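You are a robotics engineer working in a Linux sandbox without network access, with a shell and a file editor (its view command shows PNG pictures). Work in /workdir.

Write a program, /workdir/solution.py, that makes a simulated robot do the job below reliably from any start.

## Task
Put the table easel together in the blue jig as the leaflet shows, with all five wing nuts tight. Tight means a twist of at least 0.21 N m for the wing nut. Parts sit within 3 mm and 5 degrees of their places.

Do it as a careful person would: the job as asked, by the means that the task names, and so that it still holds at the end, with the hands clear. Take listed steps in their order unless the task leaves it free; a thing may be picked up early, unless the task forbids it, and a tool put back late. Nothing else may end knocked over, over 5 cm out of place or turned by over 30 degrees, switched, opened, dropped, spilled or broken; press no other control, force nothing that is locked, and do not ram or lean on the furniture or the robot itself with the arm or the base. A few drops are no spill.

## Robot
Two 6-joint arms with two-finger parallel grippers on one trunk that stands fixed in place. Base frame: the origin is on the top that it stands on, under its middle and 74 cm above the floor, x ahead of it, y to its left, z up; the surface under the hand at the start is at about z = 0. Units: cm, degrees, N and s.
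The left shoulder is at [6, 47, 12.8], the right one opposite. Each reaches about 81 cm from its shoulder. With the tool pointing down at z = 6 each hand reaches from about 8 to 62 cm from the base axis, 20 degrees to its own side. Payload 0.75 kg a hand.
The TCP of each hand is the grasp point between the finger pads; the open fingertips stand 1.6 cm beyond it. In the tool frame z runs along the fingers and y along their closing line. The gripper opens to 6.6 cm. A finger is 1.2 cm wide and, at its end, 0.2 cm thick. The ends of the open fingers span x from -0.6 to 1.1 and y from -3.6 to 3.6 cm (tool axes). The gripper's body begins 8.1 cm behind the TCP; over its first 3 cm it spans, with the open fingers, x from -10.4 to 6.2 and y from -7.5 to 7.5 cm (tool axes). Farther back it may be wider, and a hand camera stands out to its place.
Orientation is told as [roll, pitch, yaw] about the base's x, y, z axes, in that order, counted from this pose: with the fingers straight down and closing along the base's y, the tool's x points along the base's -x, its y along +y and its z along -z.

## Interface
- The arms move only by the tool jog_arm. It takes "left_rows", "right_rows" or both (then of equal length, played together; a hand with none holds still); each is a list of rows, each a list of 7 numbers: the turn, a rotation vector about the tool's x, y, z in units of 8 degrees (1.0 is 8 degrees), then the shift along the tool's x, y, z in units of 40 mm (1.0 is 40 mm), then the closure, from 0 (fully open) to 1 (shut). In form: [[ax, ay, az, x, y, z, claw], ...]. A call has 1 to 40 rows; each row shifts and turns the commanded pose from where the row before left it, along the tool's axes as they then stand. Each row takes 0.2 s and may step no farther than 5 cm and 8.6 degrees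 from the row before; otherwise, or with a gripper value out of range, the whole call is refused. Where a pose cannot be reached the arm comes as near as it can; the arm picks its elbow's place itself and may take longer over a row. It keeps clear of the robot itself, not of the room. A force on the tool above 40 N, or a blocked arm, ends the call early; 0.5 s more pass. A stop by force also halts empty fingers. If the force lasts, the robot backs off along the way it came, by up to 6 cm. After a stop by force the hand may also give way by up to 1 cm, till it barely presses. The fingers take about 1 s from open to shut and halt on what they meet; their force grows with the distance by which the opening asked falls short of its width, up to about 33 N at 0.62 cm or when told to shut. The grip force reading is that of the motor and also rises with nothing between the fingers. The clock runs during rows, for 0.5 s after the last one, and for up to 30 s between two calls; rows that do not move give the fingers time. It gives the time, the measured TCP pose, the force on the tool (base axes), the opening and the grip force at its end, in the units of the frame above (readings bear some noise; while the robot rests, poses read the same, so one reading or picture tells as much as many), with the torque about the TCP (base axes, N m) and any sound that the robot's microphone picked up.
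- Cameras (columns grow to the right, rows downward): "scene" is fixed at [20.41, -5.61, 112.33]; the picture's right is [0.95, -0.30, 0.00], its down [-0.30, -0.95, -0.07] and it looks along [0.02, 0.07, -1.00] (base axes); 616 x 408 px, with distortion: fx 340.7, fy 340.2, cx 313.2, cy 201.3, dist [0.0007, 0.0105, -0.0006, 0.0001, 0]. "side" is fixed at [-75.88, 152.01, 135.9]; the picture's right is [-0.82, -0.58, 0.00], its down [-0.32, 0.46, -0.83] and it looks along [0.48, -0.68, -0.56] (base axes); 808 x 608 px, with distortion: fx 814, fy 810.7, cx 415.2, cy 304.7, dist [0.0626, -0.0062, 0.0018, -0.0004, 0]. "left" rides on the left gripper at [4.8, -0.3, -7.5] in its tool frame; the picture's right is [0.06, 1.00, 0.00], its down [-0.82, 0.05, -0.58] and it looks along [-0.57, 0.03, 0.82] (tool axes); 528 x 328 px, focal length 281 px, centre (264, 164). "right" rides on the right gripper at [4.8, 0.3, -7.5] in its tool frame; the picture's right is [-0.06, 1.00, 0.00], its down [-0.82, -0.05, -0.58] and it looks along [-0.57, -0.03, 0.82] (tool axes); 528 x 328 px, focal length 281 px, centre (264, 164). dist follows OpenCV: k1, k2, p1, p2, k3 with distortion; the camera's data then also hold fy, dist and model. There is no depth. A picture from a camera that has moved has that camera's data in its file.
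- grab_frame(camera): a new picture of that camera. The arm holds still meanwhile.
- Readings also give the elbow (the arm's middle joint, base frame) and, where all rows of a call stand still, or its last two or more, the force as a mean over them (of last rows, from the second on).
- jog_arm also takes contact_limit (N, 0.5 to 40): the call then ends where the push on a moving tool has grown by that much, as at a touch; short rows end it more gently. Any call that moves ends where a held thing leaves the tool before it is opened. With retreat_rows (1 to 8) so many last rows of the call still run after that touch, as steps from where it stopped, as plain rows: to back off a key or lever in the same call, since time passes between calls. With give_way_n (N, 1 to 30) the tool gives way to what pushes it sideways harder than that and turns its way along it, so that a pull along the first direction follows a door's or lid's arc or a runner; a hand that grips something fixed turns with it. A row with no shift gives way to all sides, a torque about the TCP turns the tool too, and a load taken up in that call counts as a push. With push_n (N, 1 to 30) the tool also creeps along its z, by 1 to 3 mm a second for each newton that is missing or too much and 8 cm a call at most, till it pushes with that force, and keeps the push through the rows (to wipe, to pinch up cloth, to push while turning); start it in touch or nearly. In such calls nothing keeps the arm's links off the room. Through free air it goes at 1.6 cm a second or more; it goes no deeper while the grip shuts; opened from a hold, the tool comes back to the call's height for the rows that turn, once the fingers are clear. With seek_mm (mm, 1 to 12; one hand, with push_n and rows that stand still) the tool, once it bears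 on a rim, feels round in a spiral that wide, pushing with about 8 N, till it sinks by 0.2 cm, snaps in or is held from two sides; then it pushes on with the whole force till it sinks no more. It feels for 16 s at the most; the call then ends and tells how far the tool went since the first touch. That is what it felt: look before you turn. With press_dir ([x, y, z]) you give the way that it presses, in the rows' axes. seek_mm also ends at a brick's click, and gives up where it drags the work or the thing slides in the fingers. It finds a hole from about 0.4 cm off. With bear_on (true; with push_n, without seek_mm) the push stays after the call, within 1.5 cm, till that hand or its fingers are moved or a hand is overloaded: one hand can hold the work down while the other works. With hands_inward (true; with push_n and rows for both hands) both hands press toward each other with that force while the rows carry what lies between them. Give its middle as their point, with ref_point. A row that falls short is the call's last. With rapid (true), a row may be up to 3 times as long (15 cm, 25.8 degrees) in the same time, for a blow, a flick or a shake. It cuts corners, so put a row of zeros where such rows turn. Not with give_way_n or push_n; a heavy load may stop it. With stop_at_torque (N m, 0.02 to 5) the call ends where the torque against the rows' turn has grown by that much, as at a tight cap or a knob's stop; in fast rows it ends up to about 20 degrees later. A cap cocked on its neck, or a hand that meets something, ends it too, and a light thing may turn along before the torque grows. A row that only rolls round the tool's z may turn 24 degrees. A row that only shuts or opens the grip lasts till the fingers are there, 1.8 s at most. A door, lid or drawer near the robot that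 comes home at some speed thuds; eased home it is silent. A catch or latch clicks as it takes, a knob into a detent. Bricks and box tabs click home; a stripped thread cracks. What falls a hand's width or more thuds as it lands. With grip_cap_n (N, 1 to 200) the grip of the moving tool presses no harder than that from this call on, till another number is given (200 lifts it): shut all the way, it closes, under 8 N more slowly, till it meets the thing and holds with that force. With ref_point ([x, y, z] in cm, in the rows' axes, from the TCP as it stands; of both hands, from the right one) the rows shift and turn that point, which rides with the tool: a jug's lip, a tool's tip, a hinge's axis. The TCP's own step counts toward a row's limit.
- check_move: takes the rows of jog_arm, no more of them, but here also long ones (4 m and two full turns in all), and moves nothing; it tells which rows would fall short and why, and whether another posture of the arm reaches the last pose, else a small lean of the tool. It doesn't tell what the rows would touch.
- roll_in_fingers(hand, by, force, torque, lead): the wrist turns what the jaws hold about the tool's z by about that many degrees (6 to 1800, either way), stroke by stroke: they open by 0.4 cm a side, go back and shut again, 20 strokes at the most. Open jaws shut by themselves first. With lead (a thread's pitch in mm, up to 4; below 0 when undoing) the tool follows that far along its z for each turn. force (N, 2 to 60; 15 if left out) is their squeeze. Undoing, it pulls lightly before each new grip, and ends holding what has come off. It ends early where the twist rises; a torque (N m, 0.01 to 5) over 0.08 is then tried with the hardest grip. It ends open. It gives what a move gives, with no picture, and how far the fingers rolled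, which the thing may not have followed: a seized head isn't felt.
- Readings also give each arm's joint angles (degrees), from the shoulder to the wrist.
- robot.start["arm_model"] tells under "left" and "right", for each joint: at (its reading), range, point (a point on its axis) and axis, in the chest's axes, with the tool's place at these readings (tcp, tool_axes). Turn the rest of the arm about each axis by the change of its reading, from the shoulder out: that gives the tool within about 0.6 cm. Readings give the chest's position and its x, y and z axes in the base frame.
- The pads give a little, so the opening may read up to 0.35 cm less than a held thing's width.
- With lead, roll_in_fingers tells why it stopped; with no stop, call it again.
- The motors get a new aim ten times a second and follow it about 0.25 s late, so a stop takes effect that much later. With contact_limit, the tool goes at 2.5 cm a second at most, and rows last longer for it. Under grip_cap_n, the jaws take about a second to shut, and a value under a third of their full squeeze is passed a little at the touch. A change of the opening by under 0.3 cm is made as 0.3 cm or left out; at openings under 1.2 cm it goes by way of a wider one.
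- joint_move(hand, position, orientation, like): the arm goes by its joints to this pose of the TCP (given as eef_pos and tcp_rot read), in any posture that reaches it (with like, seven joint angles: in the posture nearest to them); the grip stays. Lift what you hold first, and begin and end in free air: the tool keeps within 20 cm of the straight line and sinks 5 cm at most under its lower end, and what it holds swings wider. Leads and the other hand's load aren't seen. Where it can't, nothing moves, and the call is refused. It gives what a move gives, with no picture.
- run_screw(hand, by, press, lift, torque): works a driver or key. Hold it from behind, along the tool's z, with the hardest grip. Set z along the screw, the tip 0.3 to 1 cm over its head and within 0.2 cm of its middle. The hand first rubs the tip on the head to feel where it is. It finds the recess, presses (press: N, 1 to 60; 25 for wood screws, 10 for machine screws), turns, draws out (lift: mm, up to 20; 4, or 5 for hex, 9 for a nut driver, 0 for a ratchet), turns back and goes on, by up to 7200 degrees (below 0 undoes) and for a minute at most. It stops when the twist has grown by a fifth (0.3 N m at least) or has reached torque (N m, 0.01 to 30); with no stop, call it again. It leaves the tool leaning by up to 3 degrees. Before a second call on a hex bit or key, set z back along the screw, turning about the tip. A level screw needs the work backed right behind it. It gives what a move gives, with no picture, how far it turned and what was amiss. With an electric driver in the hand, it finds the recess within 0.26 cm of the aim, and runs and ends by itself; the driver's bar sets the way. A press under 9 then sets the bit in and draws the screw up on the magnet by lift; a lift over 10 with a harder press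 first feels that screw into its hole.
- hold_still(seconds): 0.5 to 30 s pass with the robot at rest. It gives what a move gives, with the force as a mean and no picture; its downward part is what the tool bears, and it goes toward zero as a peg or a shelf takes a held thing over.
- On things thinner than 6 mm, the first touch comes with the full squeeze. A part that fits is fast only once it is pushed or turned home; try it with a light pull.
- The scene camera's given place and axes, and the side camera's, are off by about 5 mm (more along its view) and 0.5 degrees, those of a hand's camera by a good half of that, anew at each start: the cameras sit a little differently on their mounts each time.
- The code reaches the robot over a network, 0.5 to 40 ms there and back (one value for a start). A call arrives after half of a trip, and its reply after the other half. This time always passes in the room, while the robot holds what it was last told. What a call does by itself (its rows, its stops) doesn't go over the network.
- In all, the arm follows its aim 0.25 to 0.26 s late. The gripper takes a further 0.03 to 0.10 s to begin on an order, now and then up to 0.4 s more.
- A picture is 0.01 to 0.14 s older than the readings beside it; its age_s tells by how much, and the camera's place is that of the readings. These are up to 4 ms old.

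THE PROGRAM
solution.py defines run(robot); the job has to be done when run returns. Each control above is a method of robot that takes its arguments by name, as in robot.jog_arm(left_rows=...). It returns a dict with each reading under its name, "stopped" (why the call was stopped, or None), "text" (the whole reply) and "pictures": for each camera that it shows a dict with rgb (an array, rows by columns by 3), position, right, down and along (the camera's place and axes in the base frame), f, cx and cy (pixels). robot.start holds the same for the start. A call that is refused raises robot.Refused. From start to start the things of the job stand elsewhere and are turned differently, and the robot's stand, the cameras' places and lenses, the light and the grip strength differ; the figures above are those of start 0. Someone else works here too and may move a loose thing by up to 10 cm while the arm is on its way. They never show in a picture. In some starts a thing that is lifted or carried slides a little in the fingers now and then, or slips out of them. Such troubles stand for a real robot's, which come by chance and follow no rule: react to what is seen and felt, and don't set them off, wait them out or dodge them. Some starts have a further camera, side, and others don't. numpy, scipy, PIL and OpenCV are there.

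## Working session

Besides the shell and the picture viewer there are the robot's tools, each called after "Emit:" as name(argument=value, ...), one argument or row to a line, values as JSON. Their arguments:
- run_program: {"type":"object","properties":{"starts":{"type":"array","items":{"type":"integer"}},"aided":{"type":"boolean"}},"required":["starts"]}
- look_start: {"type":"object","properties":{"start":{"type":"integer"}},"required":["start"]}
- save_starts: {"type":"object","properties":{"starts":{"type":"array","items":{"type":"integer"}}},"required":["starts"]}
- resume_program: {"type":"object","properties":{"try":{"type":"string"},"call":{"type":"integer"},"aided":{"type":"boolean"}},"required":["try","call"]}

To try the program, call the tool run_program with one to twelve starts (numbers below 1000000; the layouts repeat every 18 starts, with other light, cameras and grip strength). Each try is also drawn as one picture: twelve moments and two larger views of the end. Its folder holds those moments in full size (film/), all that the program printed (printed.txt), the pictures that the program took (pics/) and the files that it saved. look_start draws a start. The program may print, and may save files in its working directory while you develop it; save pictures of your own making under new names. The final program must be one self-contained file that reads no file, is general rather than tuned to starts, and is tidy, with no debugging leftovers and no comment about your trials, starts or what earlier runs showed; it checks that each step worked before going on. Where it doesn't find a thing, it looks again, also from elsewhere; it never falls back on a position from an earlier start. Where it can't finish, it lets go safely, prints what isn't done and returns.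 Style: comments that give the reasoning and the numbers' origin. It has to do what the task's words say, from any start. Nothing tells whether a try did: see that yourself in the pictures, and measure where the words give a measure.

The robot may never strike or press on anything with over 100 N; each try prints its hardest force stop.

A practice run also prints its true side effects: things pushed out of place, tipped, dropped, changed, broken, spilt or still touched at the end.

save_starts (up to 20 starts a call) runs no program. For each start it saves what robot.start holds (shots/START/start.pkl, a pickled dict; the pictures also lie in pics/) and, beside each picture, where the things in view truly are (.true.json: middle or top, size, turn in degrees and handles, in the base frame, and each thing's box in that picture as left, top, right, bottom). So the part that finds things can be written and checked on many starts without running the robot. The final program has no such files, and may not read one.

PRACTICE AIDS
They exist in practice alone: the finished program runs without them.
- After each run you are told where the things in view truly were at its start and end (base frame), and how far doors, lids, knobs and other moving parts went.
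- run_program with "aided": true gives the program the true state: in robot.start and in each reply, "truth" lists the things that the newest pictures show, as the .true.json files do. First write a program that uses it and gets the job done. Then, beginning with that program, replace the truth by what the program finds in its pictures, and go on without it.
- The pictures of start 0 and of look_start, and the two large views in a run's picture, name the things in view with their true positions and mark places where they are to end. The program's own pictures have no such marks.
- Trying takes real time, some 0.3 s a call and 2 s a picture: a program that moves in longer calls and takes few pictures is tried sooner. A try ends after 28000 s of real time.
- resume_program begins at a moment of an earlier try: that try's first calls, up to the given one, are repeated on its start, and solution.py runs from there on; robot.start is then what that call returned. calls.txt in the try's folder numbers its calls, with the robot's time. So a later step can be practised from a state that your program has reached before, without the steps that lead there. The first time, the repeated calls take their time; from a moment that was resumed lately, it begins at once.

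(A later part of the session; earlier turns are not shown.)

```bash
cd /workdir && cat src/40_arm.py src/50_job.py
```

```text
# ------------------------------------------------------------------ arms

# What must stay clear, in the tool frame: the gripper's body as the task gives
# it, with 1 cm more for the camera block on its -x side, and the wrist behind it.
HAND_CORNERS = np.array(box((-11.4, 6.2), (-3, 3), (-8.1, -13)) + box((-4, 4), (-7.5, 7.5), (-8.1, -13))
                        + box((-4.5, 4.5), (-4.5, 4.5), (-24,)))


class Trouble(Exception):
    """A step did not work; whoever catches this looks again or gives up."""


class Room:
    """The free space. The bench's corner and the leaflet lie at fixed distances from where the jig was set out."""

    def __init__(self):
        self.jig = np.array([25.0, 0])     # the tightest case, until the jig has been seen

    def holds(self, points):
        """Whether the points are clear of the table, the walls, the leaflet, the arms' feet and the camera's pole."""
        x, y, z = points.T
        jig_x, jig_y = self.jig
        behind = np.where(abs(y - jig_y) < 36, jig_x + 15.5 + 0.5 * z, jig_x + 39)
        feet = (np.hypot(x - 6, abs(y) - 47) < 8) & (z < 45)
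        return bool(((z > 1) & (y > jig_y - 55.5) & (x < behind) & ~feet & (np.hypot(x, y) > 7)).all())

    def free(self, side, T, q):
        return self.holds(app(T, HAND_CORNERS)) and elbow_of(side, q)[1] > self.jig[1] - 50


class Arm:
    """One arm. Poses given to it and by it are true poses, corrected by its calibration."""

    def __init__(self, robot, side, room):
        self.robot, self.side, self.room = robot, side, room
        self.offsets, self.shift = np.zeros(6), np.zeros(3)   # of the joints' zeros, and of the arm's foot
        self.take(robot.start)
        self.aim = self.read
        self.given_mount = self.mount = inv(self.read) @ View(robot.start["pictures"][side], self.opening).read
        self.claw = max(0, 1 - self.opening / OPEN)

    def take(self, reply):
        roll, pitch, yaw = np.array(reply[self.side + "_tcp_rot"]) * DEG
        self.read = pose(reply[self.side + "_eef_pos"], turn(Z * yaw) @ turn(Y * pitch) @ turn(X * roll) @ DOWN)
        self.opening = reply[self.side + "_opening"]
        self.force, self.torque = np.array(reply[self.side + "_force"]), np.array(reply[self.side + "_ft_torque"])

    def as_true(self, T):
        return pose(self.shift) @ tool_of(self.side, joints_of(self.side, T) + self.offsets)

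    def as_read(self, T):
        return tool_of(self.side, self.joints(T))

    def joints(self, T):
        return joints_of(self.side, pose(-self.shift) @ T) - self.offsets

    @property
    def T(self):
        return self.as_true(self.read)

    def reaches(self, T, margin=5):
        q = self.joints(T)
        return bool((q > LOWEST + margin * DEG).all() and (q < HIGHEST - margin * DEG).all()
                    and self.room.free(self.side, T, q))

    # -------------------------------------------------------------- moving

    def play(self, aims, rest=0, **options):
        """Send the tool through these aims (poses as read), one row each, and rest for some rows more."""
        rows = []
        for aim in aims:
            step, self.aim = inv(self.aim) @ aim, aim
            rows.append([*map(float, np.r_[turn_of(step) / DEG / 8, step[:3, 3] / 4, self.claw])])
        rows += [[0, 0, 0, 0, 0, 0, float(self.claw)]] * rest
        for first in range(0, len(rows), 40):
            reply = self.robot.jog_arm(**{self.side + "_rows": rows[first:first + 40]}, **options)
            self.take(reply)
            stopped = reply["stopped"] or ("out of reach" if "out of reach" in reply["text"] else None)
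            if stopped:
                self.aim = self.read     # a stop drops the command
                return stopped
        return None

    def follow(self, aims):
        stopped = self.play(aims, 1)
        if stopped:
            raise Trouble(f"the {self.side} arm was stopped: {stopped}")

    def way(self, start, end, step):
        """Aims from start to end: the place goes straight, the axes as the joints take them, so no joint wraps."""
        q0, q1 = joints_of(self.side, start), joints_of(self.side, end)
        fine = np.linspace(0, 1, 25)
        axes = [tool_of(self.side, q0 + s * (q1 - q0))[:3, :3] for s in fine]
        swing = max(norm(turn_of(a.T @ b)) for a, b in zip(axes, axes[1:])) * 24 / DEG
        n = int(np.ceil(max(norm(end[:3, 3] - start[:3, 3]) / step, swing / 7.5, 1)))
        # Half steps at both ends ease the start and the stop.
        shares = (np.arange(n) + 0.5) / n if n > 2 else np.arange(1, n) / n
        return [pose(start[:3, 3] + s * (end[:3, 3] - start[:3, 3]), tool_of(self.side, q0 + s * (q1 - q0))[:3, :3])
                for s in shares] + [end]

    def drawn_in(self, T):
        """The pose as read, brought level toward the shoulder as far as the elbow's limit asks for."""
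        wrist = T[:3, 3] - T[:3, 2] * HAND - SHOULDER[self.side]
        excess = norm(wrist[:2]) - np.sqrt(max(0, 59.9 ** 2 - wrist[2] ** 2))
        return moved(T, -unit(wrist * (1, 1, 0)) * max(0, excess))

    def go(self, *poses, step=3.5):
        aims = [self.aim]
        for T in poses:
            aims += map(self.drawn_in, self.way(aims[-1], self.drawn_in(self.as_read(T)), step))
        self.follow(aims[1:])

    def travel(self, T, height, step=3.5):
        """Up to at least this height, across, and down to T."""
        here = self.as_true(self.aim)
        corners = [moved(P, Z * (height - P[2, 3])) for P in (here, T) if P[2, 3] < height - 0.5]
        self.go(*corners, T, step=step)

    def miss(self, T):
        """The step that the tool still has to make to T, by the readings."""
        return gap(self.as_read(T), self.read)

    def nudge(self, step, rows=1):
        """Make a small step from where the tool is. The aim moves by the same joint angles, so it keeps its lead."""
        q, aim = joints_of(self.side, self.read), joints_of(self.side, self.aim)
        goals = [joints_of(self.side, moved(self.read, step * (k + 1) / rows)) for k in range(rows)]
        self.follow([tool_of(self.side, np.clip(aim + goal - q, LOWEST + DEG, HIGHEST - DEG)) for goal in goals])

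    def withdraw(self, distance):
        self.nudge(Z * distance, int(np.ceil(distance / 0.7)))

    def correction(self, T):
        """The sideways and turning step toward T, less what is too small for the sticking joints to follow."""
        miss = self.miss(T)
        out = unit((T[:3, 3] - SHOULDER[self.side]) * (1, 1, 0))
        along = out * (miss[:3] @ out)
        parts = (along, 0.02), (miss[:3] * (1, 1, 0) - along, 0.025), (miss[3:5], 0.5 * DEG), (miss[5:], 0.08 * DEG)
        along, across, tip, swing = (part * max(0, 1 - slack / (norm(part) + 1e-9)) for part, slack in parts)
        step = np.r_[along + across, tip, swing]
        return step / max(1, norm(step[:3]) / 1.5, norm(step[3:]) / DEG / 5)

    def sink(self, T, meet=0.0, within=0.1, press=4):
        """Come down onto T, steering until the height meet above it. Gives how far above T the tool ends.

        The soft joints rest millimetres off their aim, but keep that lead while
        they go on one way; so the steps shrink toward the meeting and never go
        back. A touch is told by the upward force passing that of friction by press."""
        friction, waits, behind = 4.0, 0, 0
        for _ in range(70):
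            miss = self.miss(T)
            height = -miss[2]
            if height < 0.05 or behind > 1.8 or (behind > 0.2 and self.force[2] > friction + press):
                break
            step = self.correction(T) * (0.8 if height > meet + 1 else 0.55 if height > meet - 0.1 else 0)
            down = max(0.14, 0.27 * (height - meet - 0.3)) if height > meet - 0.3 else min(0.25, height + 0.05)
            if 0 < height - meet < 0.5 and norm(miss[:2]) > within and waits < 4:
                down, waits = 0.03, waits + 1
            self.nudge(step - np.r_[0, 0, down, 0, 0, 0])
            gone = height + self.miss(T)[2]
            behind = max(0, behind + 0.8 * down - gone)
            if gone > 0.6 * down and height > meet + 0.4:
                friction = max(friction, self.force[2])
        return -self.miss(T)[2]

    def grip(self, opening, **options):
        self.claw = 1 - opening / OPEN
        self.play([], 1, **options)
        return self.opening

    # -------------------------------------------------------------- seeing

    def see(self):
        view = View(self.robot.grab_frame(camera=self.side)["pictures"][self.side], self.opening)
        self.settle_view(view)
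        return view

    def settle_view(self, view):
        view.place(self.as_true(view.read @ inv(self.given_mount)), self.mount)

    def calibrate_mount(self, views):
        """Find the camera's true place on the hand from the fingers' outline, which all pictures share."""
        fingers = Thing("fingers", np.eye(4), blade_outline())
        for view in views:
            view.T, view.open = self.given_mount, np.ones_like(view.open)
        fit = Fit([(view, fingers) for view in views], [], (0.2, 0.2, 0.2, 0.1, 0.1, 0.1), (24, 20, 14, 10, 6, 4, 3, 2))
        self.mount = inv(fingers.T) @ self.given_mount
        for view in views:
            self.settle_view(view)
        return fit.score

    def calibrate_joints(self, sightings, jig, jig_is_known):
        """Find the joints' zero errors that make all sightings of the jig agree, and the jig's place if it is new.

        A sighting is a view, the jig's pose fitted in it, and that fit's information."""
        terms = []
        for view, seen, information in sightings:
            lever = np.eye(6)
            lever[:3, 3:] = np.cross(view.T[:3, 3] - app(seen, jig.shape.middle), np.eye(3))
            # Constant zero errors leave about 0.7 mm and 0.15 degrees of a camera's pose unexplained.
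            spread = lever @ np.linalg.inv(information) @ lever.T + np.diag([0.07] * 3 + [0.15 * DEG] * 3) ** 2
            terms.append((joints_of(self.side, view.read @ inv(self.given_mount)), inv(seen) @ view.T,
                          np.linalg.cholesky(np.linalg.inv(spread)).T))
        # The first arm sets the frame; the second one's foot may stand a centimetre or two off in it.
        scale = np.r_[np.array([1, 1, 1, 2.5, 2.5, 2.5]) * DEG,
                      (1.5, 1.5, 0.3, 0, 0, 0) if jig_is_known else (0, 0, 0.3, 5, 5, 0.3)]
        flat = level(*jig.T[:2, 3], 0, heading(jig.T[:3, 0]))

        def unpack(x):
            offsets, shift, (dx, dy, yaw) = np.split(x * scale, (6, 9))
            return offsets, shift, moved(flat, np.array([dx, dy, 0, 0, 0, yaw]))

        def misfit(x):
            offsets, shift, T = unpack(x)
            return np.concatenate([x] + [weight @ gap(T @ camera, pose(shift) @ tool_of(self.side, q + offsets) @ self.mount)
                                         for q, camera, weight in terms])

        solution = least_squares(misfit, np.zeros(12), loss="soft_l1", f_scale=2)
        self.offsets, self.shift, jig.T = unpack(solution.x)
        return np.sqrt(np.mean(solution.fun[12:] ** 2))

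    def viewpoint(self, point, R, distance, row=100):
        """The tool pose with axes R whose camera sees the point at this distance, mid-picture in this row."""
        sight = app(self.mount, unit(np.array([0, (row - 164) / 281, 1])) * distance)
        return pose(point - R @ sight, R)

    def glance(self, point, distance, yaw, pitch=0, roll=0, row=100, floor=14):
        """Picture a point from the reachable pose nearest to the one wished for (pitch and roll in degrees)."""
        point = np.asarray(point, float)
        sideways = np.cross(unit((point - SHOULDER[self.side]) * (1, 1, 0)), Z)
        changes = sorted(box((0, 1, -1, 2, -2, 3, -3), (0, 1, -1, 2, -2, 3, 4), (0, 1, 2)), key=lambda c: np.dot(c, c))
        for swing, lean, nearer in changes:
            R = hanging(yaw + swing * 20 * DEG, sideways * lean * 8 * DEG) @ turn(np.array([roll, pitch, 0]) * DEG)
            T = self.viewpoint(point, R, distance * (1 - 0.1 * nearer), row)
            if self.reaches(T):
                self.travel(T, floor)
                return self.see()
        raise Trouble(f"the {self.side} camera cannot look at {np.round(point)}")

    def bearing(self, point):
        return heading(point - SHOULDER[self.side])


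# ------------------------------------------------------------------ handling

def grasp(point, yaw, lean=0):
    """The tool's pose in a part's frame: the middle of the fingertips at point, the camera looking toward yaw.

    A negative lean (degrees, about the closing line) lowers the camera's side of the hand."""
    R = hanging(yaw) @ turn(Y * lean * DEG)
    return pose(np.asarray(point, float) - R @ (TIP_X, 0, TIP), R)


def raised(T, height):
    return moved(T, Z * height)


CARRY = 8.8      # a carried part's underside stays this high: above the tallest stud with its nut


class Hold:
    """One way to hold a part: the arm, the tool's pose G in the part's frame, and the openings before and after."""

    def __init__(self, arm, G, width, opening):
        self.arm, self.G, self.width, self.opening = arm, G, width, opening


class Bench:
    """Both arms, and what is known of the things around them."""

    def __init__(self, robot):
        self.room = Room()
        self.right, self.left = self.arms = [Arm(robot, side, self.room) for side in ("right", "left")]
        self.jig, self.built, self.loose, self.boards = None, [], [], []
        self.busy = set(self.arms)

    @property
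    def world(self):
        return [self.jig] + self.built + self.loose + self.boards

    def use(self, arm):
        """Send the other arm out of the way, to a place over its own side of the table."""
        for other in self.busy - {arm}:
            s = np.sign(SHOULDER[other.side][1])
            other.travel(pose((30, s * 36, 24), hanging(-s * 20 * DEG)), 20)
        self.busy = {arm}
        return arm

    # -------------------------------------------------------------- looking

    def calibrate(self, arm):
        """Look at the jig from six sides, to find the errors of this arm's joints and camera."""
        self.use(arm).grip(OPEN)
        known, s = self.jig is not None, np.sign(SHOULDER[arm.side][1])
        middle = np.array([30, -4, PLATE])
        views = [arm.glance(middle, 36, arm.bearing(middle), row=130)]
        arm.calibrate_mount(views)
        seen = find_jig(views[0])
        fit = Fit([(views[0], seen)], [], (2, 2, 2, 4, 4, 4), (20, 16, 12, 10, 8, 6, 4, 3, 2, 2))
        sightings = [(views[0], seen.T, fit.information)]
        if not known:
            self.jig = Thing("jig", seen.T)
        arm.calibrate_joints(sightings, self.jig, known)
        for x, y, distance, swing, pitch, roll in ((7, 5, 21, -55, 0, 0), (6, -2, 24, 10, -20, 0), (-7, -4, 23, -25, 0, 20),
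                                                   (-7, 6, 20, 60, 0, 0), (0, 6, 24, 140, 15, -15)):
            if not known:
                self.room.jig = self.jig.T[:2, 3]
            point = app(self.jig.T, (x, s * y, 2))
            views.append(arm.glance(point, distance, arm.bearing(point) - s * swing * DEG, pitch, roll))
            seen = Thing("jig", self.jig.T)
            fit = Fit([(views[-1], seen)], [], (1, 1, 1, 2, 2, 2), (14, 10, 8, 6, 4, 3, 2, 2))
            if fit.score > 0.5:
                sightings.append((views[-1], seen.T, fit.information))
                arm.calibrate_joints(sightings, self.jig, known)
        arm.calibrate_mount(views)
        arm.calibrate_joints(sightings, self.jig, known)

    def sight_jig(self, view):
        """The rigid step that takes the jig, with all that is built in it, to where this view shows it.

        It is mostly this posture's share of the calibration error. A step too
        large for that means that the jig has slid, and its place is updated."""
        group = [self.jig] + self.built
        for doubt, radii in (((0.15, 0.15, 0.1, 0.1, 0.1, 0.3), (8, 6, 4, 3, 2, 2)),
                             ((1, 1, 0.1, 0.1, 0.1, 3), (24, 20, 14, 10, 6, 4, 3, 2))):
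            seen = [Thing(thing.kind, thing.T) for thing in group]
            fit = Fit([(view, thing) for thing in seen], seen + self.loose + self.boards, doubt, radii)
            if fit.score > 0.55:
                break
        note("jig", None, view, fit, moved=gap(seen[0].T, self.jig.T))
        if fit.score < 0.45:
            return np.eye(4)
        flat = level(*seen[0].T[:2, 3], 0, heading(seen[0].T[:3, 0]))
        if norm(app(flat, self.jig.shape.corners) - self.jig.corners).max() > 0.5:
            slide = flat @ inv(self.jig.T)
            for thing in group:
                thing.T = slide @ thing.T
        return seen[0].T @ inv(self.jig.T)

    def feel_hold(self, view, hold, part):
        """Measure how the part sits between the fingers. The pads fix it across; it may have slid or tipped along them."""
        part.T = view.tool @ inv(hold.G)
        fit = Fit([(view, part)], self.world, (0.3, 0.05, 0.15, 0.7, 2, 0.7), (12, 8, 6, 4, 3, 2), view.tool[:3, :3])
        hold.G = inv(part.T) @ view.tool
        return fit

    # -------------------------------------------------------------- planning

    def near(self, point, reach, part):
        return [thing for thing in self.world if thing is not part and norm(thing.middle - point) < thing.shape.radius + reach]

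    def clearance(self, T, openings, part):
        """The fingers' least distance from everything but the part."""
        points = app(T, np.vstack([blade_points(opening) for opening in openings]))
        return min([points[:, 2].min()] + [thing.distance(points).min() for thing in self.near(T[:3, 3], 7, part)])

    def strain(self, arm, T, lift):
        """How awkward it is for the arm to work at T and up to lift above it; infinite where it cannot."""
        if not (arm.reaches(T) and arm.reaches(raised(T, lift), 2)):
            return np.inf
        q = arm.joints(T)
        return 2 * (np.maximum(0, 1 - np.minimum(q - LOWEST, HIGHEST - q) / (25 * DEG)) ** 2).sum()

    def holds(self, part, start, grasps, arms):
        """The ways to take the part at start, each with its cost."""
        ways = []
        for G, width, cost in grasps:
            strains = [(self.strain(arm, start @ G, 5), arm) for arm in arms]
            if min(strain for strain, _ in strains) < np.inf:
                room, opening = max((min(self.clearance(start @ G, (width, width + play), part), 0.2) + 0.05 * play, width + play)
                                    for play in (0.8, 1.2, 1.8))
                ways += [(cost + strain + 10 * (0.3 - room), Hold(arm, G, width, opening))
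                         for strain, arm in strains if strain < np.inf]
        return sorted(ways, key=lambda way: way[0])

    def best_move(self, ways, goals):
        """The cheapest (cost, hold, goal) of these ways to hold a part and these places to bring it to."""
        best = np.inf, None, None
        for cost, hold in ways:
            for goal in goals if cost < best[0] else ():
                total = cost + self.strain(hold.arm, goal @ hold.G, 4)
                if total < best[0]:
                    best = total, hold, goal
        return best

    def resting_pose(self, part, x, y, yaw, margin=1.5):
        """The part lying level with its middle at (x, y), if that spot bears it on both sides and has nothing in the way."""
        low, high = part.shape.corners.min(0), part.shape.corners.max(0)
        T = level(x, y, 0, yaw) @ pose(-part.shape.middle * (1, 1, 0))
        own = np.array(box(np.arange(low[0] - margin, high[0] + margin, 0.4), np.linspace(low[1] - margin, high[1] + margin, 9), (0,)))
        points = app(T, own)
        heights = np.max([np.zeros(len(own))] + [thing.height_over(points) for thing in self.near(np.array([x, y, 0]), part.shape.radius + 3, part)], 0)
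        bearing = own[heights > heights.max() - 0.15] - part.shape.middle
        spread = np.minimum(0.25 * (high - low), 3)[:2]
        if (bearing[:, :2].min(0) < -spread).all() and (bearing[:, :2].max(0) > spread).all() and self.room.holds(points + Z * 1.1):
            return raised(T, heights.max())
        return None

    # -------------------------------------------------------------- taking and setting down

    def pick(self, hold, part):
        arm = self.use(hold.arm)
        arm.claw = 1 - hold.opening / OPEN
        arm.travel(raised(part.T @ hold.G, 4.5), CARRY + 3)
        view = arm.see()
        before = part.T
        fit = Fit([(view, part)], self.world, (0.5, 0.5, 0.15, 1, 1, 2), (20, 14, 10, 6, 4, 3, 2, 2))
        note("pick", part, view, fit, moved=gap(part.T, before))
        T = part.T @ hold.G
        short = arm.sink(T, 0.5, 0.2)
        arm.grip(0)
        note("gripped", short=short, opening=arm.opening, miss=arm.miss(T))
        # The pads turn the part square to themselves and take it to the middle; the rest stays as it was.
        slip = gap(inv(T) @ arm.T, np.eye(4))
        hold.G = hold.G @ moved(np.eye(4), slip * (1, 0, 1, 0, 1, 0))
        arm.withdraw(3)

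    def carry(self, hold, part, goal):
        """Bring the held part to goal, low over everything else, turning it where there is room."""
        arm = hold.arm
        here, there = arm.as_true(arm.aim), goal @ hold.G
        corners = app(inv(hold.G), part.shape.corners)
        height = CARRY + max(T[2, 3] - app(T, corners)[:, 2].min() for T in (here, there))
        start, end = (raised(T, max(0, height - T[2, 3])) for T in (here, there))
        yard = np.r_[self.room.jig[0] - 3, np.sign(SHOULDER[arm.side][1]) * 18, height]
        for route in ([start, end], [start, pose(yard, start[:3, :3]), pose(yard, end[:3, :3]), end]):
            aims = [arm.as_read(T) for T in route]
            swept = [arm.as_true(T) for a, b in zip(aims[1:], aims) for T in arm.way(b, a, 3)]
            if all(self.room.holds(app(T, corners)) for T in swept):
                break
        arm.go(*route, there, step=2.5)

    def sighted(self, hold, part, seat):
        """The tool pose that puts the held part in its seat (a pose in the jig's frame), by a new picture of both."""
        view = hold.arm.see()
        G = hold.G
        fit = self.feel_hold(view, hold, part)
        note("held", part, view, fit, G=gap(inv(hold.G), inv(G)))
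        return self.sight_jig(view) @ self.jig.T @ seat @ hold.G

    def set_down(self, hold, part, seat, depth):
        """Lower the held part into its seat; depth is how far it sinks once it meets its studs or guides."""
        arm = hold.arm
        self.carry(hold, part, raised(self.jig.T @ seat, depth + 3))
        for attempt in range(6):
            arm.sink(raised(self.sighted(hold, part, seat), depth + 1), 0, 0.3)
            T = self.sighted(hold, part, seat)
            short = arm.sink(raised(T, -0.2), depth + 0.2, 0.09) - 0.2
            note("lowered", short=short, miss=arm.miss(T), force=arm.force)
            if short < max(0.45, depth - 1):
                break
            arm.withdraw(depth + 3.5 - short)
        arm.grip(hold.width + 1.2)
        part.T = self.jig.T @ seat
        arm.withdraw(4)

    def move(self, hold, part, goal):
        """Lay a loose part somewhere else."""
        self.pick(hold, part)
        self.carry(hold, part, raised(goal, 2))
        short = hold.arm.sink(raised(goal, -0.2) @ hold.G, 0.2, 0.3)
        hold.arm.grip(hold.width + 1.2)
        part.T = raised(hold.arm.T @ inv(hold.G), 0.2 - short)
        note("laid", short=short)
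        hold.arm.withdraw(3)


# ------------------------------------------------------------------ the job

WIDTH = {"ledge": 2.0, "head rail": 2.2, "leg": 2.0, "mast": 2.2, "prop": 1.8}


def grasps_across(part, places, yaws, leans):
    """Grasps across a rail or slat as (pose, width, cost); the first place and an upright hand are best."""
    tip = 1.9 if part.kind == "ledge" else 0.25
    return [(grasp((x, 0, tip + 0.008 * abs(lean)), yaw, lean), WIDTH[part.kind], 0.1 * abs(x - places[0]) + (lean / 40) ** 2)
            for x in places for yaw in yaws for lean in leans]


class Job(Bench):
    def part(self, kind, among):
        return next(thing for thing in among if thing.kind == kind)

    def stud(self, kind, side):
        """The foot of a rail's peg: side is 1 for the left one, 0 for the middle one and -1 for the right one."""
        rail = self.part(kind, self.built)
        spacing, height = (LEDGE_STUD, LEDGE_HEIGHT) if kind == "ledge" else (HEAD_STUD, RAIL_HEIGHT)
        return app(rail.T, (side * spacing * np.sign(rail.T[:3, 0] @ self.jig.T[:3, 1]), 0, height))

    def slat_seat(self, side, lift=0):
        head, foot = self.stud("head rail", side), self.stud("ledge", side)
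        return raised(level(*head, heading(head - foot)), lift)

    def bring_in_reach(self, part, grasps, goals):
        """Lay the part where one hand can take it on to its seat; the other hand may do that."""
        middle = part.shape.middle[0]
        ways = self.holds(part, part.T, grasps_across(part, middle + np.array([0, -3, 3, -6, 6, -9]), (0, np.pi), (0, -15, 15, -30)), self.arms)
        best = np.inf, None, None
        for x, y in ((0, 0), (-19, 0), (-21, 0), (0, 25), (0, 35)):
            for yaw in (90, -90) if y == 0 else (0, 90, 180, -90):
                spot = self.resting_pose(part, *app(self.jig.T, (x, y, 0))[:2], heading(self.jig.T[:3, 0]) + yaw * DEG)
                if spot is not None:
                    cost, hold, _ = self.best_move(ways, [spot])
                    if cost < best[0]:
                        cost += self.best_move(self.holds(part, spot, grasps, self.arms), goals)[0]
                        if cost < best[0]:
                            best = cost, hold, spot
        note("stage", part, cost=best[0], at=app(inv(self.jig.T) @ best[2], part.shape.middle), arm=best[1].arm.side)
        self.move(best[1], part, best[2])

    def build(self, part, grasps, goals, depth):
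        """Take a part to one of the goals, and count it as built."""
        for _ in range(2):
            cost, hold, goal = self.best_move(self.holds(part, part.T, grasps, self.arms), goals)
            if cost < 4:
                break
            self.bring_in_reach(part, grasps, goals)
        note("plan", part, cost=cost, at=hold.G[:3, 3], z=hold.G[:3, 2], open=hold.opening, arm=hold.arm.side)
        own = inv(self.jig.T) @ goal
        self.pick(hold, part)
        self.set_down(hold, part, own, depth)
        self.inspect(hold.arm, part, own)
        self.loose.remove(part)
        self.built.append(part)

    def inspect(self, arm, part, own):
        """Measure a part just built against the jig, from two sides."""
        arm.claw = 0
        views = []
        for x in (-0.3, 0.3):
            point = app(part.T, part.shape.middle + X * x * 2 * part.shape.radius)
            views.append(arm.glance(point, 20, arm.bearing(point) + x * 2, 10, row=80))
        for view in views:
            view.T = inv(self.sight_jig(view)) @ view.T
        part.T = self.jig.T @ own
        fit = Fit([(view, part) for view in views], self.world, (0.2, 0.2, 0.3, 1, 2, 1), (10, 6, 4, 3, 2, 2))
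        note("placed", part, views[0], fit, off=gap(part.T, self.jig.T @ own))
        part.T = self.jig.T @ own

    def rails(self):
        for kind, x, z in (("ledge", LEDGE_X, PLATE), ("head rail", HEAD_X, RISER)):
            part = self.part(kind, self.loose)
            grasps = [g for yaw, s in ((0, 1), (np.pi, -1))
                      for g in grasps_across(part, s * np.array([1.0, -0.5, 2.5]), (yaw,), (0, -10, 10, -20, 20, -30))]
            self.build(part, grasps, [self.jig.T @ level(x, 0, z, s * 90 * DEG) for s in (1, -1)], 0.9)

    def slat(self, kind, side):
        part = min((thing for thing in self.loose if thing.kind == kind), key=lambda thing: thing.middle[1])
        places = {"leg": LEG_HOLE + np.array([2.5, 1.5, 4]), "mast": MAST_HOLE + np.array([2.5, 1.5, 4]), "prop": (-10, -12, -8, -14)}[kind]
        lift = SLAT if kind == "prop" else 0
        depth = (LONG_STUD if side == 0 else STUD) - lift
        self.build(part, grasps_across(part, places, (0,), (0, -10, 10, -20)), [self.slat_seat(side, lift)], depth)
```

```bash
cd /workdir && cat dev/build.py dev/d.py dev/logw.py dev/e1.py dev/e3.py dev/vw.py dev/t12.py dev/collect.py dev/off.py dev/rl.py
```

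```text
import sys,glob
parts=sorted(glob.glob('/workdir/src/*.py'))
src=''.join(open(f).read() for f in parts)
open('/workdir/dev/core.py','w').write(src)
if len(sys.argv)>1 and sys.argv[1]!='core':
    if sys.argv[1]!='final':
        src+='\n'+open('/workdir/dev/logw.py').read().replace('class Logged','import pickle\nclass Logged')
        for x in sys.argv[1:]: src+='\n'+open(f'/workdir/dev/{x}.py').read()
    open('/workdir/solution.py','w').write(src)
    compile(src,'solution.py','exec')
import os,time
np.set_printoptions(precision=2,suppress=True,linewidth=220)
_notes=open('notes.txt','w'); _B=[None]; _n=[0]
NAME={'picture ledge':'ledge','head rail':'head rail','easel leg':'leg','easel mast':'mast','hinged prop':'prop','thick washer':'washer','wing nut':'nut','rail board':'rail board','leg board':'leg board','easel jig':'jig'}
def _fmt(k,v):
    if isinstance(v,np.ndarray) and v.shape==(6,): v=np.r_[v[:3],v[3:]/DEG]
    if isinstance(v,np.ndarray): return k+'='+','.join(f'{x:.2f}' for x in v.ravel())
    return f'{k}={v:.2f}' if isinstance(v,float) else f'{k}={v}'
def note(what,part=None,view=None,fit=None,**kw):
    s=f'[{Logged.calls}|{Logged.clock:.0f}s] {what} '+(part.kind+' ' if part else '')
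    if fit is not None: s+=f'{fit.score:.2f}/{fit.count} '
    if view is not None:
        _n[0]+=1; s+=f'#{_n[0]} '; b=_B[0]
        pickle.dump((view.rgb,view.opening,view.T,view.tool,view.f,view.centre,[(t.kind,t.T,t is part) for t in b.world]),open(f'v{_n[0]:03d}.pkl','wb'))
    _notes.write(s+' '.join(_fmt(k,v) for k,v in kw.items())+'\n'); _notes.flush()
def true_things(truth,jigT):
    j=[t for t in truth if t['name']=='easel jig'][0]; C=jigT@inv(level(*j['centre'][:2],0,(j['yaw']+90)*DEG)); out=[]
    for t in truth:
        k=NAME.get(t['name'])
        if not k or k=='jig': continue
        yaw=(t['yaw']+(0 if k in('ledge','head rail','nut','washer') else 90))*DEG; R=turn(Z*yaw)
        if k=='nut' or t['tilt']>60: R=R@turn(X*t['tilt']*DEG)
        m=SHAPES[k].middle.copy()
        if k=='prop': m=np.array([-1.02,0,.4])
        if k=='rail board': m[2]=.95
        out.append(Thing(k,C@pose(np.array(t['centre'])-R@m,R)))
    return out
def layout_truth(n):
    import json,glob
    T={}
    for f in glob.glob(f'/workdir/shots/{n}/pics/000_*.true.json'):
        for t in json.load(open(f))['things']: T[t['name'],tuple(t['centre'])]=t
    if n==7:
        for t in pickle.load(open('/workdir/dev/truth7.pkl','rb')): T[t['name'],tuple(t['centre'])]=t
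    if not any(k[0]=='easel jig' for k in T): T[0]=dict(name='easel jig',yaw=-90,tilt=0,centre=(35.5,-6.6,2) if n in(2,3,7,16) else (35.5,-1.6,2) if n in(4,13,15,17) else (25.5,-6.6,2) if n in(9,10,14) else (30.5,-1.6,2))
    return list(T.values())
def seed(b,robot):
    th=true_things(layout_truth(int(os.getcwd().split('start')[-1].split('_')[0])%18),b.jig.T)
    b.boards=[t for t in th if 'board' in t.kind]; b.loose=[t for t in th if 'board' not in t.kind]
def checkpoint(b,name):
    st={k:v for k,v in b.__dict__.items() if k not in('arms','left','right','busy','room')}
    st['_arms']={a.side:{k:v for k,v in a.__dict__.items() if k not in('robot','room')} for a in b.arms}; st['_busy']=[a.side for a in b.busy]; st['_room']=b.room.jig
    def enc(v):
        if isinstance(v,Thing): return ('Thing',id(v),v.kind,v.T)
        if isinstance(v,list): return [enc(x) for x in v]
        if isinstance(v,dict): return {k:enc(x) for k,x in v.items()}
        return v
    pickle.dump(enc(st),open(f'ck_{name}.pkl','wb')); note('CHECKPOINT '+name)
def restore(b,path):
    seen={}
    def dec(v):
        if isinstance(v,tuple) and len(v)==4 and isinstance(v[0],str) and v[0]=='Thing': return seen.setdefault(v[1],Thing(v[2],v[3]))
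        if isinstance(v,list): return [dec(x) for x in v]
        if isinstance(v,dict): return {k:dec(x) for k,x in v.items()}
        return v
    st=dec(pickle.load(open(path,'rb')))
    for a in b.arms: a.__dict__.update(st['_arms'][a.side])
    b.busy={a for a in b.arms if a.side in st['_busy']}; b.room.jig=st['_room']
    b.__dict__.update({k:v for k,v in st.items() if k[0]!='_'})
def run(robot):
    import traceback
    if not {'left','right'}<=set(robot.start.get('pictures',{})): robot.start['pictures']=pickle.load(open('/workdir/shots/0/start.pkl','rb'))['pictures']
    robot=Logged(robot); b=_B[0]=Job(robot); t0=time.time()
    try: main(b,robot)
    except Exception: _notes.write(traceback.format_exc(limit=-3))
    note('end',real=time.time()-t0)
def tr(name,near,r=3):
    for t in Logged.last.get('truth') or []:
        if t['name']==name and norm(np.array(t['centre'][:2])-near[:2])<r: return f"{t['centre']}y{t['yaw']}t{t['tilt']}".replace(' ','')
def nominal(b):
    for t in b.built:
        if t.kind in('ledge','head rail'):
            x,z=(LEDGE_X,PLATE) if t.kind=='ledge' else (HEAD_X,RISER); t.T=level(x,0,z,90*DEG)
    J=level(*b.jig.T[:2,3],0,heading(b.jig.T[:3,0])); old=b.jig.T; b.jig.T=J
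    for t in b.built:
        if t.kind in('ledge','head rail'): t.T=J@t.T
    for t in b.built:
        if t.kind in('leg','mast','prop'): t.T=b.slat_seat(int(np.sign(round(app(inv(J),t.T[:3,3])[1]/4))),SLAT*(t.kind=='prop'))
class Logged:
    """Development only: records every call and reply."""
    calls = 0; clock = 0
    def __init__(s, robot):
        s._r = robot; s.start = robot.start; s.Refused = robot.Refused
        s._f = open('log.pkl', 'wb'); s._put('start', {}, robot.start)
    def _put(s, name, kw, r):
        r = dict(r)
        if 'pictures' in r: r['pictures'] = {c: {k: v for k, v in p.items() if k != 'rgb'} for c, p in r['pictures'].items()}
        pickle.dump((name, kw, r), s._f); s._f.flush()
    def note(s, name, **kw): s._put('note', {'name': name}, kw)
    def __getattr__(s, name):
        fn = getattr(s._r, name)
        def call(**kw):
            r = fn(**kw); Logged.calls += 1; Logged.clock = r.get('clock', Logged.clock); Logged.last = r; s._put(name, kw, r); return r
        return call
def main(b,robot):
    b.calibrate(b.right); b.calibrate(b.left); seed(b,robot)
    b.rails(); checkpoint(b,'rails')
    b.slat('leg',-1); b.slat('leg',1); checkpoint(b,'legs'); b.slat('mast',0); b.slat('prop',0); checkpoint(b,'slats')
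    b.use(None)
def main(b,robot):
    restore(b,'/workdir/runs/014_start11/ck_legs.pkl'); nominal(b)
    a=b.use(b.right); a.grip(OPEN)
    nut=[t for t in b.loose if t.kind=='nut' and t.T[2,2]>.9][0]
    a.glance(nut.middle,15,a.bearing(nut.middle),5,row=70,floor=10); nut.T=level(16.6,-29.5,0,93*DEG)
    vs=[a.glance(nut.middle,15,a.bearing(nut.middle)+s*DEG,5,row=70,floor=10) for s in (-40,50)]
    f=Fit([(v,nut) for v in vs],b.world,(.5,.5,.3,3,3,10),(20,14,10,6,4,3,2,2)); note('nut',nut,vs[1],f,p=nut.middle,tr=tr('wing nut',nut.middle))
    S=b.stud('ledge',-1); top=S+Z*STUD
    ways=b.holds(nut,nut.T,[(grasp((0,0,.15),y,0),1.36,0) for y in (0,np.pi)],[a])
    hold=ways[0][1]; G=hold.G
    b.pick(hold,nut)
    want=hanging(a.bearing(S)+150*DEG); goal=pose(top,want@hold.G[:3,:3].T); goal=level(*top,heading(goal[:3,0]))
    seat=inv(b.jig.T)@goal
    b.carry(hold,nut,raised(goal,3))
    a.sink(raised(b.sighted(hold,nut,seat),1),0,.3)
    T=b.sighted(hold,nut,seat); short=a.sink(raised(T,-.4),.4,.07)-.4
    v=a.see(); note('on',nut,v,short=short,miss=a.miss(T),F=a.force,tr=tr('wing nut',S),q=a.joints(a.T)/DEG)
    checkpoint(b,'on')
    for k in range(7):
        c=app(a.aim@inv(hold.G),(0,0,0)); st=a.play([moved(a.aim,np.r_[0,0,-0.002*(i+1),0,0,-5*DEG*(i+1)],c) for i in range(8)],1)
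        v=a.see(); note('turn',None,v,st=st,miss=a.miss(T)[:3],F=a.force,M=a.torque[2],tr=tr('wing nut',S))
    a.grip(4); v=a.see(); note('open',None,v,tr=tr('wing nut',S))
    checkpoint(b,'started')
"""vw.py cols scale run:n[,n..][@x0,y0,x1,y1] ...   overlays of noted views (n- = no dots)"""
from off import *
def load(run,n):
    d=glob.glob(f'/workdir/runs/{run}*')[0] if '_' not in run else '/workdir/runs/'+run.replace('_','_start')
    rgb,op,T,tool,f,c,W=pickle.load(open(f'{d}/v{int(n):03d}.pkl','rb'))
    v=View(dict(rgb=rgb,f=f,cx=c[0]+.5,cy=c[1]+.5,position=T[:3,3],right=T[:3,0],down=T[:3,1],along=T[:3,2]),op); v.place(tool,inv(tool)@T)
    Ws=[Thing(k,P) for k,P,_ in W]; part=[t for t,w in zip(Ws,W) if w[2]]
    return v,Ws,part[0] if part else None
if __name__=='__main__':
    cols,s=int(sys.argv[1]),float(sys.argv[2]); ims=[]
    for a in sys.argv[3:]:
        a,_,box_=a.partition('@'); run,ns=a.split(':')
        for n in ns.split(','):
            v,W,p=load(run,n.rstrip('-')); im=draw(v,[] if n[-1]=='-' else W,W,s)
            if box_: x0,y0,x1,y1=(int(float(x)*s) for x in box_.split(',')); im=im[y0:y1,x0:x1].copy()
            cv2.putText(im,run+':'+n,(3,12),0,.45,(0,255,255)); ims.append(im)
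    grid(ims,cols)
from off import *
import core
V_=int(sys.argv[1]) if len(sys.argv)>1 else 0
G=[]
def note(what,part=None,view=None,fit=None,**kw):
    if what=='guess': G.append((part,fit,kw))
    elif V_: print('  ',what,round(fit.score,2),kw)
core.note=note
for run in SURV:
    A,V,W,jig=calibrated(run); t0=time.time(); world=[jig]; jx,jy=jig.T[:2,3]; print(run[-8:])
    for s,kinds,bk in (('right',['ledge','head rail'],'rail board'),('left',['leg','leg','mast','prop'],'leg board')):
        vs=V[s][7:]; c=np.median([np.median(v.tones[v.open,1]) for v in vs])
        for v in vs: v.cast=c
        P=Plan((6,jy-57),(jx+28,jy+5),.25) if s=='right' else Plan((6,jy-5),(jx+36,jy+60),.25)
        bd=find_board(bk,P,vs,world); world.append(bd); G.clear()
        tb=[t for t in W if t.kind==bk]
        out=f' board {norm((bd.middle-tb[0].middle)[:2]):.1f}' if tb else ' board ?'
        found=find_long(kinds,P,vs,world,2.0)
        for f in found:
            t=min([t for t in W if t.kind==f.kind],key=lambda t:norm(t.middle-f.middle)); me=[g for g in G if g[0] is f][0]
            rival=max([(g[1].score+g[1].marks)/2 for g in G if g[0] is not f and norm(g[0].middle-f.middle)<4 and (g[0].kind!=f.kind or np.trace(g[0].T[:3,:3].T@f.T[:3,:3])<2.5)]+[0])
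            out+=f' | {f.kind[:4]} {me[1].score:.2f}/{me[1].marks:.2f} riv {rival:.2f} d{norm((f.middle-t.middle)[:2]):.1f} z{(f.middle-t.middle)[2]:.1f} {f.T[:3,0]@t.T[:3,0]:.0f}'
        world+=found; print(out)
        if s=='right':
            print('   lumps',' '.join(f'{p:.2f}/{su:.2f}/'+(f'{d:.1f}' if (d:=min(norm((t.middle-x)[:2]) for t in W if t.kind=="nut"))<2 else f'({x[0]-jx:.0f},{x[1]-jy:.0f})') for p,x,su in find_lumps(P,vs,world)))
    print(f'   {time.time()-t0:.0f}s')
def run(robot):
    import time
    t0=time.time()
    robot=Logged(robot); room=Room()
    A={s:Arm(robot,s,room) for s in ('left','right')}
    def park(a):
        s=1 if a.side=='left' else -1
        a.travel(pose((30,s*36,24),hanging(-s*20*DEG)),20)
    park(A['left'])
    for side in ('right','left'):
        a=A[side]; s=1 if side=='left' else -1
        c=np.array([30,-4,1.5]); a.glance(c,36,a.bearing(c),row=130)
        if room.jig is None:
            T=[t for n,kw,r in rl_load() for t in r.get('truth') or [] if t['name']=='easel jig'][0]; room.jig=T['centre'][:2]
        J=np.r_[room.jig,2]
        for x,y,d,sw,pi,ro in ((7,5,21,-55,0,0),(6,-2,24,10,-20,0),(-7,-4,23,-25,0,20),(-7,6,20,60,0,0),(0,6,24,140,15,-15)):
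            p=J+(x,s*y,0); a.glance(p,d,a.bearing(p)-s*sw*DEG,pi,ro)
            if sw==60: a.grip(0); a.see(); a.grip(OPEN)
        for k,y in enumerate((24,31,38,45) if s<0 else (25,32,39,46)):
            a.glance(J+(1+6*(-1)**k,s*y,0),38,-s*90*DEG,12,0,row=60)
        park(a)
    print(time.time()-t0)
def rl_load():
    f=open('log.pkl','rb'); out=[]
    while True:
        try: out.append(pickle.load(f))
        except EOFError: return out
import sys,glob,os; sys.path.insert(0,'/workdir/dev')
os.environ['OMP_NUM_THREADS']='1'
from core import *
import rl,pickle,time
np.set_printoptions(precision=2,suppress=True,linewidth=200)
SURV=['/workdir/runs/009_start7']+sorted(glob.glob('/workdir/runs/010_*'),key=lambda s:int(s.split('start')[1]))
def fake(run):
    L=rl.load(run); st=L[0][2]
    for p in st['pictures'].values(): p['rgb']=np.zeros((328,528,3),np.uint8)
    class Rb: start=st
    room=Room(); A={s:Arm(Rb,s,room) for s in ('left','right')}
    V={'left':[],'right':[]}; truth={}
    for p in rl.pics(run):
        if p['side'] not in A: continue
        p['rgb']=rl.rgb(p); v=View(p,p['last'][p['side']+'_opening']); v.id=p['id']; v.truth=p['truth']; A[p['side']].settle_view(v); V[p['side']].append(v)
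        for t in p['truth'] or []: truth[(t['name'],tuple(np.round(t['centre'])))]=t
    return A,V,list(truth.values())
def draw(view,things,world=None,s=2,found=None):
    im=cv2.resize(view.rgb[...,::-1],None,fx=s,fy=s,interpolation=cv2.INTER_CUBIC)
    for t in things:
        o=Outline(view,t,world if world is not None else things)
        if not len(o.points): continue
        miss,w,_,P=o.measure(3)
        for u,m,ww,pl in zip((view.pixel(P)+.5)*s-.5,miss,w,o.plain):
            cv2.circle(im,(int(round(u[0]*16)),int(round(u[1]*16))),12,(0,255,0) if abs(m)<1 and ww>.25 else (255,128,0) if pl else (0,0,255),-1,cv2.LINE_AA,4)
    return im
def grid(ims,cols,out='/workdir/v/a.png'):
    h=max(i.shape[0] for i in ims); w=max(i.shape[1] for i in ims); M=np.zeros((-(-len(ims)//cols)*h,cols*w,3),np.uint8)
    for k,i in enumerate(ims): M[k//cols*h:k//cols*h+i.shape[0],k%cols*w:k%cols*w+i.shape[1]]=i
    cv2.imwrite(out,M)
NAME={'picture ledge':'ledge','head rail':'head rail','easel leg':'leg','easel mast':'mast','hinged prop':'prop','thick washer':'washer','wing nut':'nut','rail board':'rail board','leg board':'leg board','easel jig':'jig'}
def true_things(truth,jigT):
    j=[t for t in truth if t['name']=='easel jig'][0]; C=jigT@inv(level(*j['centre'][:2],0,(j['yaw']+90)*DEG)); out=[]
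    for t in truth:
        k=NAME.get(t['name'])
        if not k: continue
        yaw=(t['yaw']+(0 if k in('ledge','head rail','nut','washer') else 90))*DEG; R=turn(Z*yaw)
        if k=='nut' or t['tilt']>60: R=R@turn(X*t['tilt']*DEG)
        m=SHAPES[k].middle.copy()
        if k=='prop': m=np.array([-1.02,0,.4])
        if k=='rail board': m[2]=.95
        th=Thing(k,C@pose(np.array(t['centre'])-R@m,R)); th.tilt=t['tilt']; out.append(th)
    return out
def calibrated(run):
    A,V,truth=fake(run); cal,J=pickle.load(open('/workdir/dev/cal.pkl','rb'))[run]
    for s in A:
        A[s].offsets,A[s].shift,A[s].mount=cal[s]
        for v in V[s]: A[s].settle_view(v)
    return A,V,true_things(truth,J),Thing('jig',J)
def crop(view,point,things,world=None,half=2.4,size=240,text='',dots=True):
    c=view.pixel(point); h=view.f*half/app(inv(view.T),point)[2]; s=size/2/h
    im=cv2.warpAffine(view.rgb[...,::-1],np.array([[-s,0,size/2+s*c[0]],[0,-s,size/2+s*c[1]]]),(size,size),flags=cv2.INTER_CUBIC)
    for t in things if dots else []:
        o=Outline(view,t,world if world is not None else things)
        if not len(o.points): continue
        miss,w,_,P=o.measure(3)
        for u,m,ww,pl in zip(size/2-(view.pixel(P)-c)*s,miss,w,o.plain):
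            cv2.circle(im,(int(round(u[0]*16)),int(round(u[1]*16))),16,(0,255,0) if abs(m)<1 and ww>.25 else (255,128,0) if pl else (0,0,255),-1,cv2.LINE_AA,4)
    cv2.putText(im,text,(3,12),0,.4,(0,255,255)); return im
def geofit(make,p,sets,rs,sig=0.3,doubt=(.3,.3,.3,10,10,10)):
    """sets: list of (thing, [views], world); each view gets its own small shift."""
    from scipy.spatial import cKDTree
    p=np.array(p,float); p0=p.copy()
    for r in rs:
        sh=make(p); key=lambda s:np.c_[s.edges[:,:3],0.2*(s.edges[:,6:9]+s.edges[:,9:12]),s.owner]; D=[]
        for e in np.eye(len(p)):
            s1=make(p+1e-4*e); d,i=cKDTree(key(s1)).query(key(sh)); dd=(s1.edges[i,:3]-sh.edges[:,:3])/1e-4; dd[d>1e-3]=0; D.append(dd)
        D=np.array(D); H=np.eye(len(p))/sig**2; b=H@(p0-p); tot=[]
        for th,vs,W in sets:
            th.shape=sh; Fit([(v,th) for v in vs],W,doubt,(r,r)); n=len(p); N=n+6+3*len(vs); rows=[]
            for k,v in enumerate(vs):
                o=Outline(v,th,W)
                if not len(o.points): continue
                m,w,g,P=o.measure(r); J=np.zeros((len(m),N)); J[:,:n]=np.einsum('kij,ij->ik',D[:,o.index]@th.T[:3,:3].T,g); J[:,n:n+3]=g; J[:,n+3:n+6]=np.cross(P-th.middle,g); J[:,n+6+3*k:n+9+3*k]=-g; rows.append((J,m,w))
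            J,m,w0=map(np.concatenate,zip(*rows)); Pr=np.diag(np.r_[np.full(n,1e4),1/(np.array(doubt)*[1,1,1,DEG,DEG,DEG])**2,np.full(3*len(vs),1/.04**2)]); d=np.zeros(N)
            for _ in range(4): w=w0/(1+((m-J@d)*4/r)**2); d=np.linalg.solve(Pr+(J.T*w)@J,(J.T*w)@m)
            Pr[:n,:n]=0; A=Pr+(J.T*w)@J; g=(J.T*w)@m; K=A[:n,n:]@np.linalg.inv(A[n:,n:]); H+=A[:n,:n]-K@A[n:,:n]; b+=g[:n]-K@g[n:]
            th.T=moved(th.T,d[n:n+6],th.middle)
            for k,v in enumerate(vs): v.T=moved(v.T,d[n+6+3*k:n+9+3*k])
            tot.append((abs(m-J@d)<.7)[w0>.2].mean())
        p+=np.linalg.solve(H,b); print(r,np.mean(tot).round(2),np.round(p,2))
    return p
import pickle, glob, os, cv2, numpy as np
def load(run):
    d = run if os.path.isdir(run) else sorted(glob.glob(f'/workdir/runs/{int(run):03d}_*'))[0]
    out=[]; f=open(d+'/log.pkl','rb')
    while True:
        try: out.append(pickle.load(f))
        except EOFError: break
    files=[x for x in sorted(glob.glob(d+'/pics/*.png'), key=lambda x:int(os.path.basename(x).split('_')[0])) if not os.path.basename(x).startswith('000')]
    k=0; last=None
    for name,kw,r in out:
        if 'clock' in r: last=r
        if name=='grab_frame':
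            r['file']=files[k]; k+=1; r['last']=last
    return out
def pics(run):
    res=[]
    for name,kw,r in load(run):
        if name=='grab_frame':
            p=dict(r['pictures'][kw['camera']]); p['side']=kw['camera']; p['file']=r['file']; p['last']=r['last']; p['truth']=r.get('truth')
            p['id']=int(os.path.basename(r['file']).split('_')[0])
            res.append(p)
    return res
def rgb(p): return cv2.imread(p['file'])[...,::-1].copy()
```

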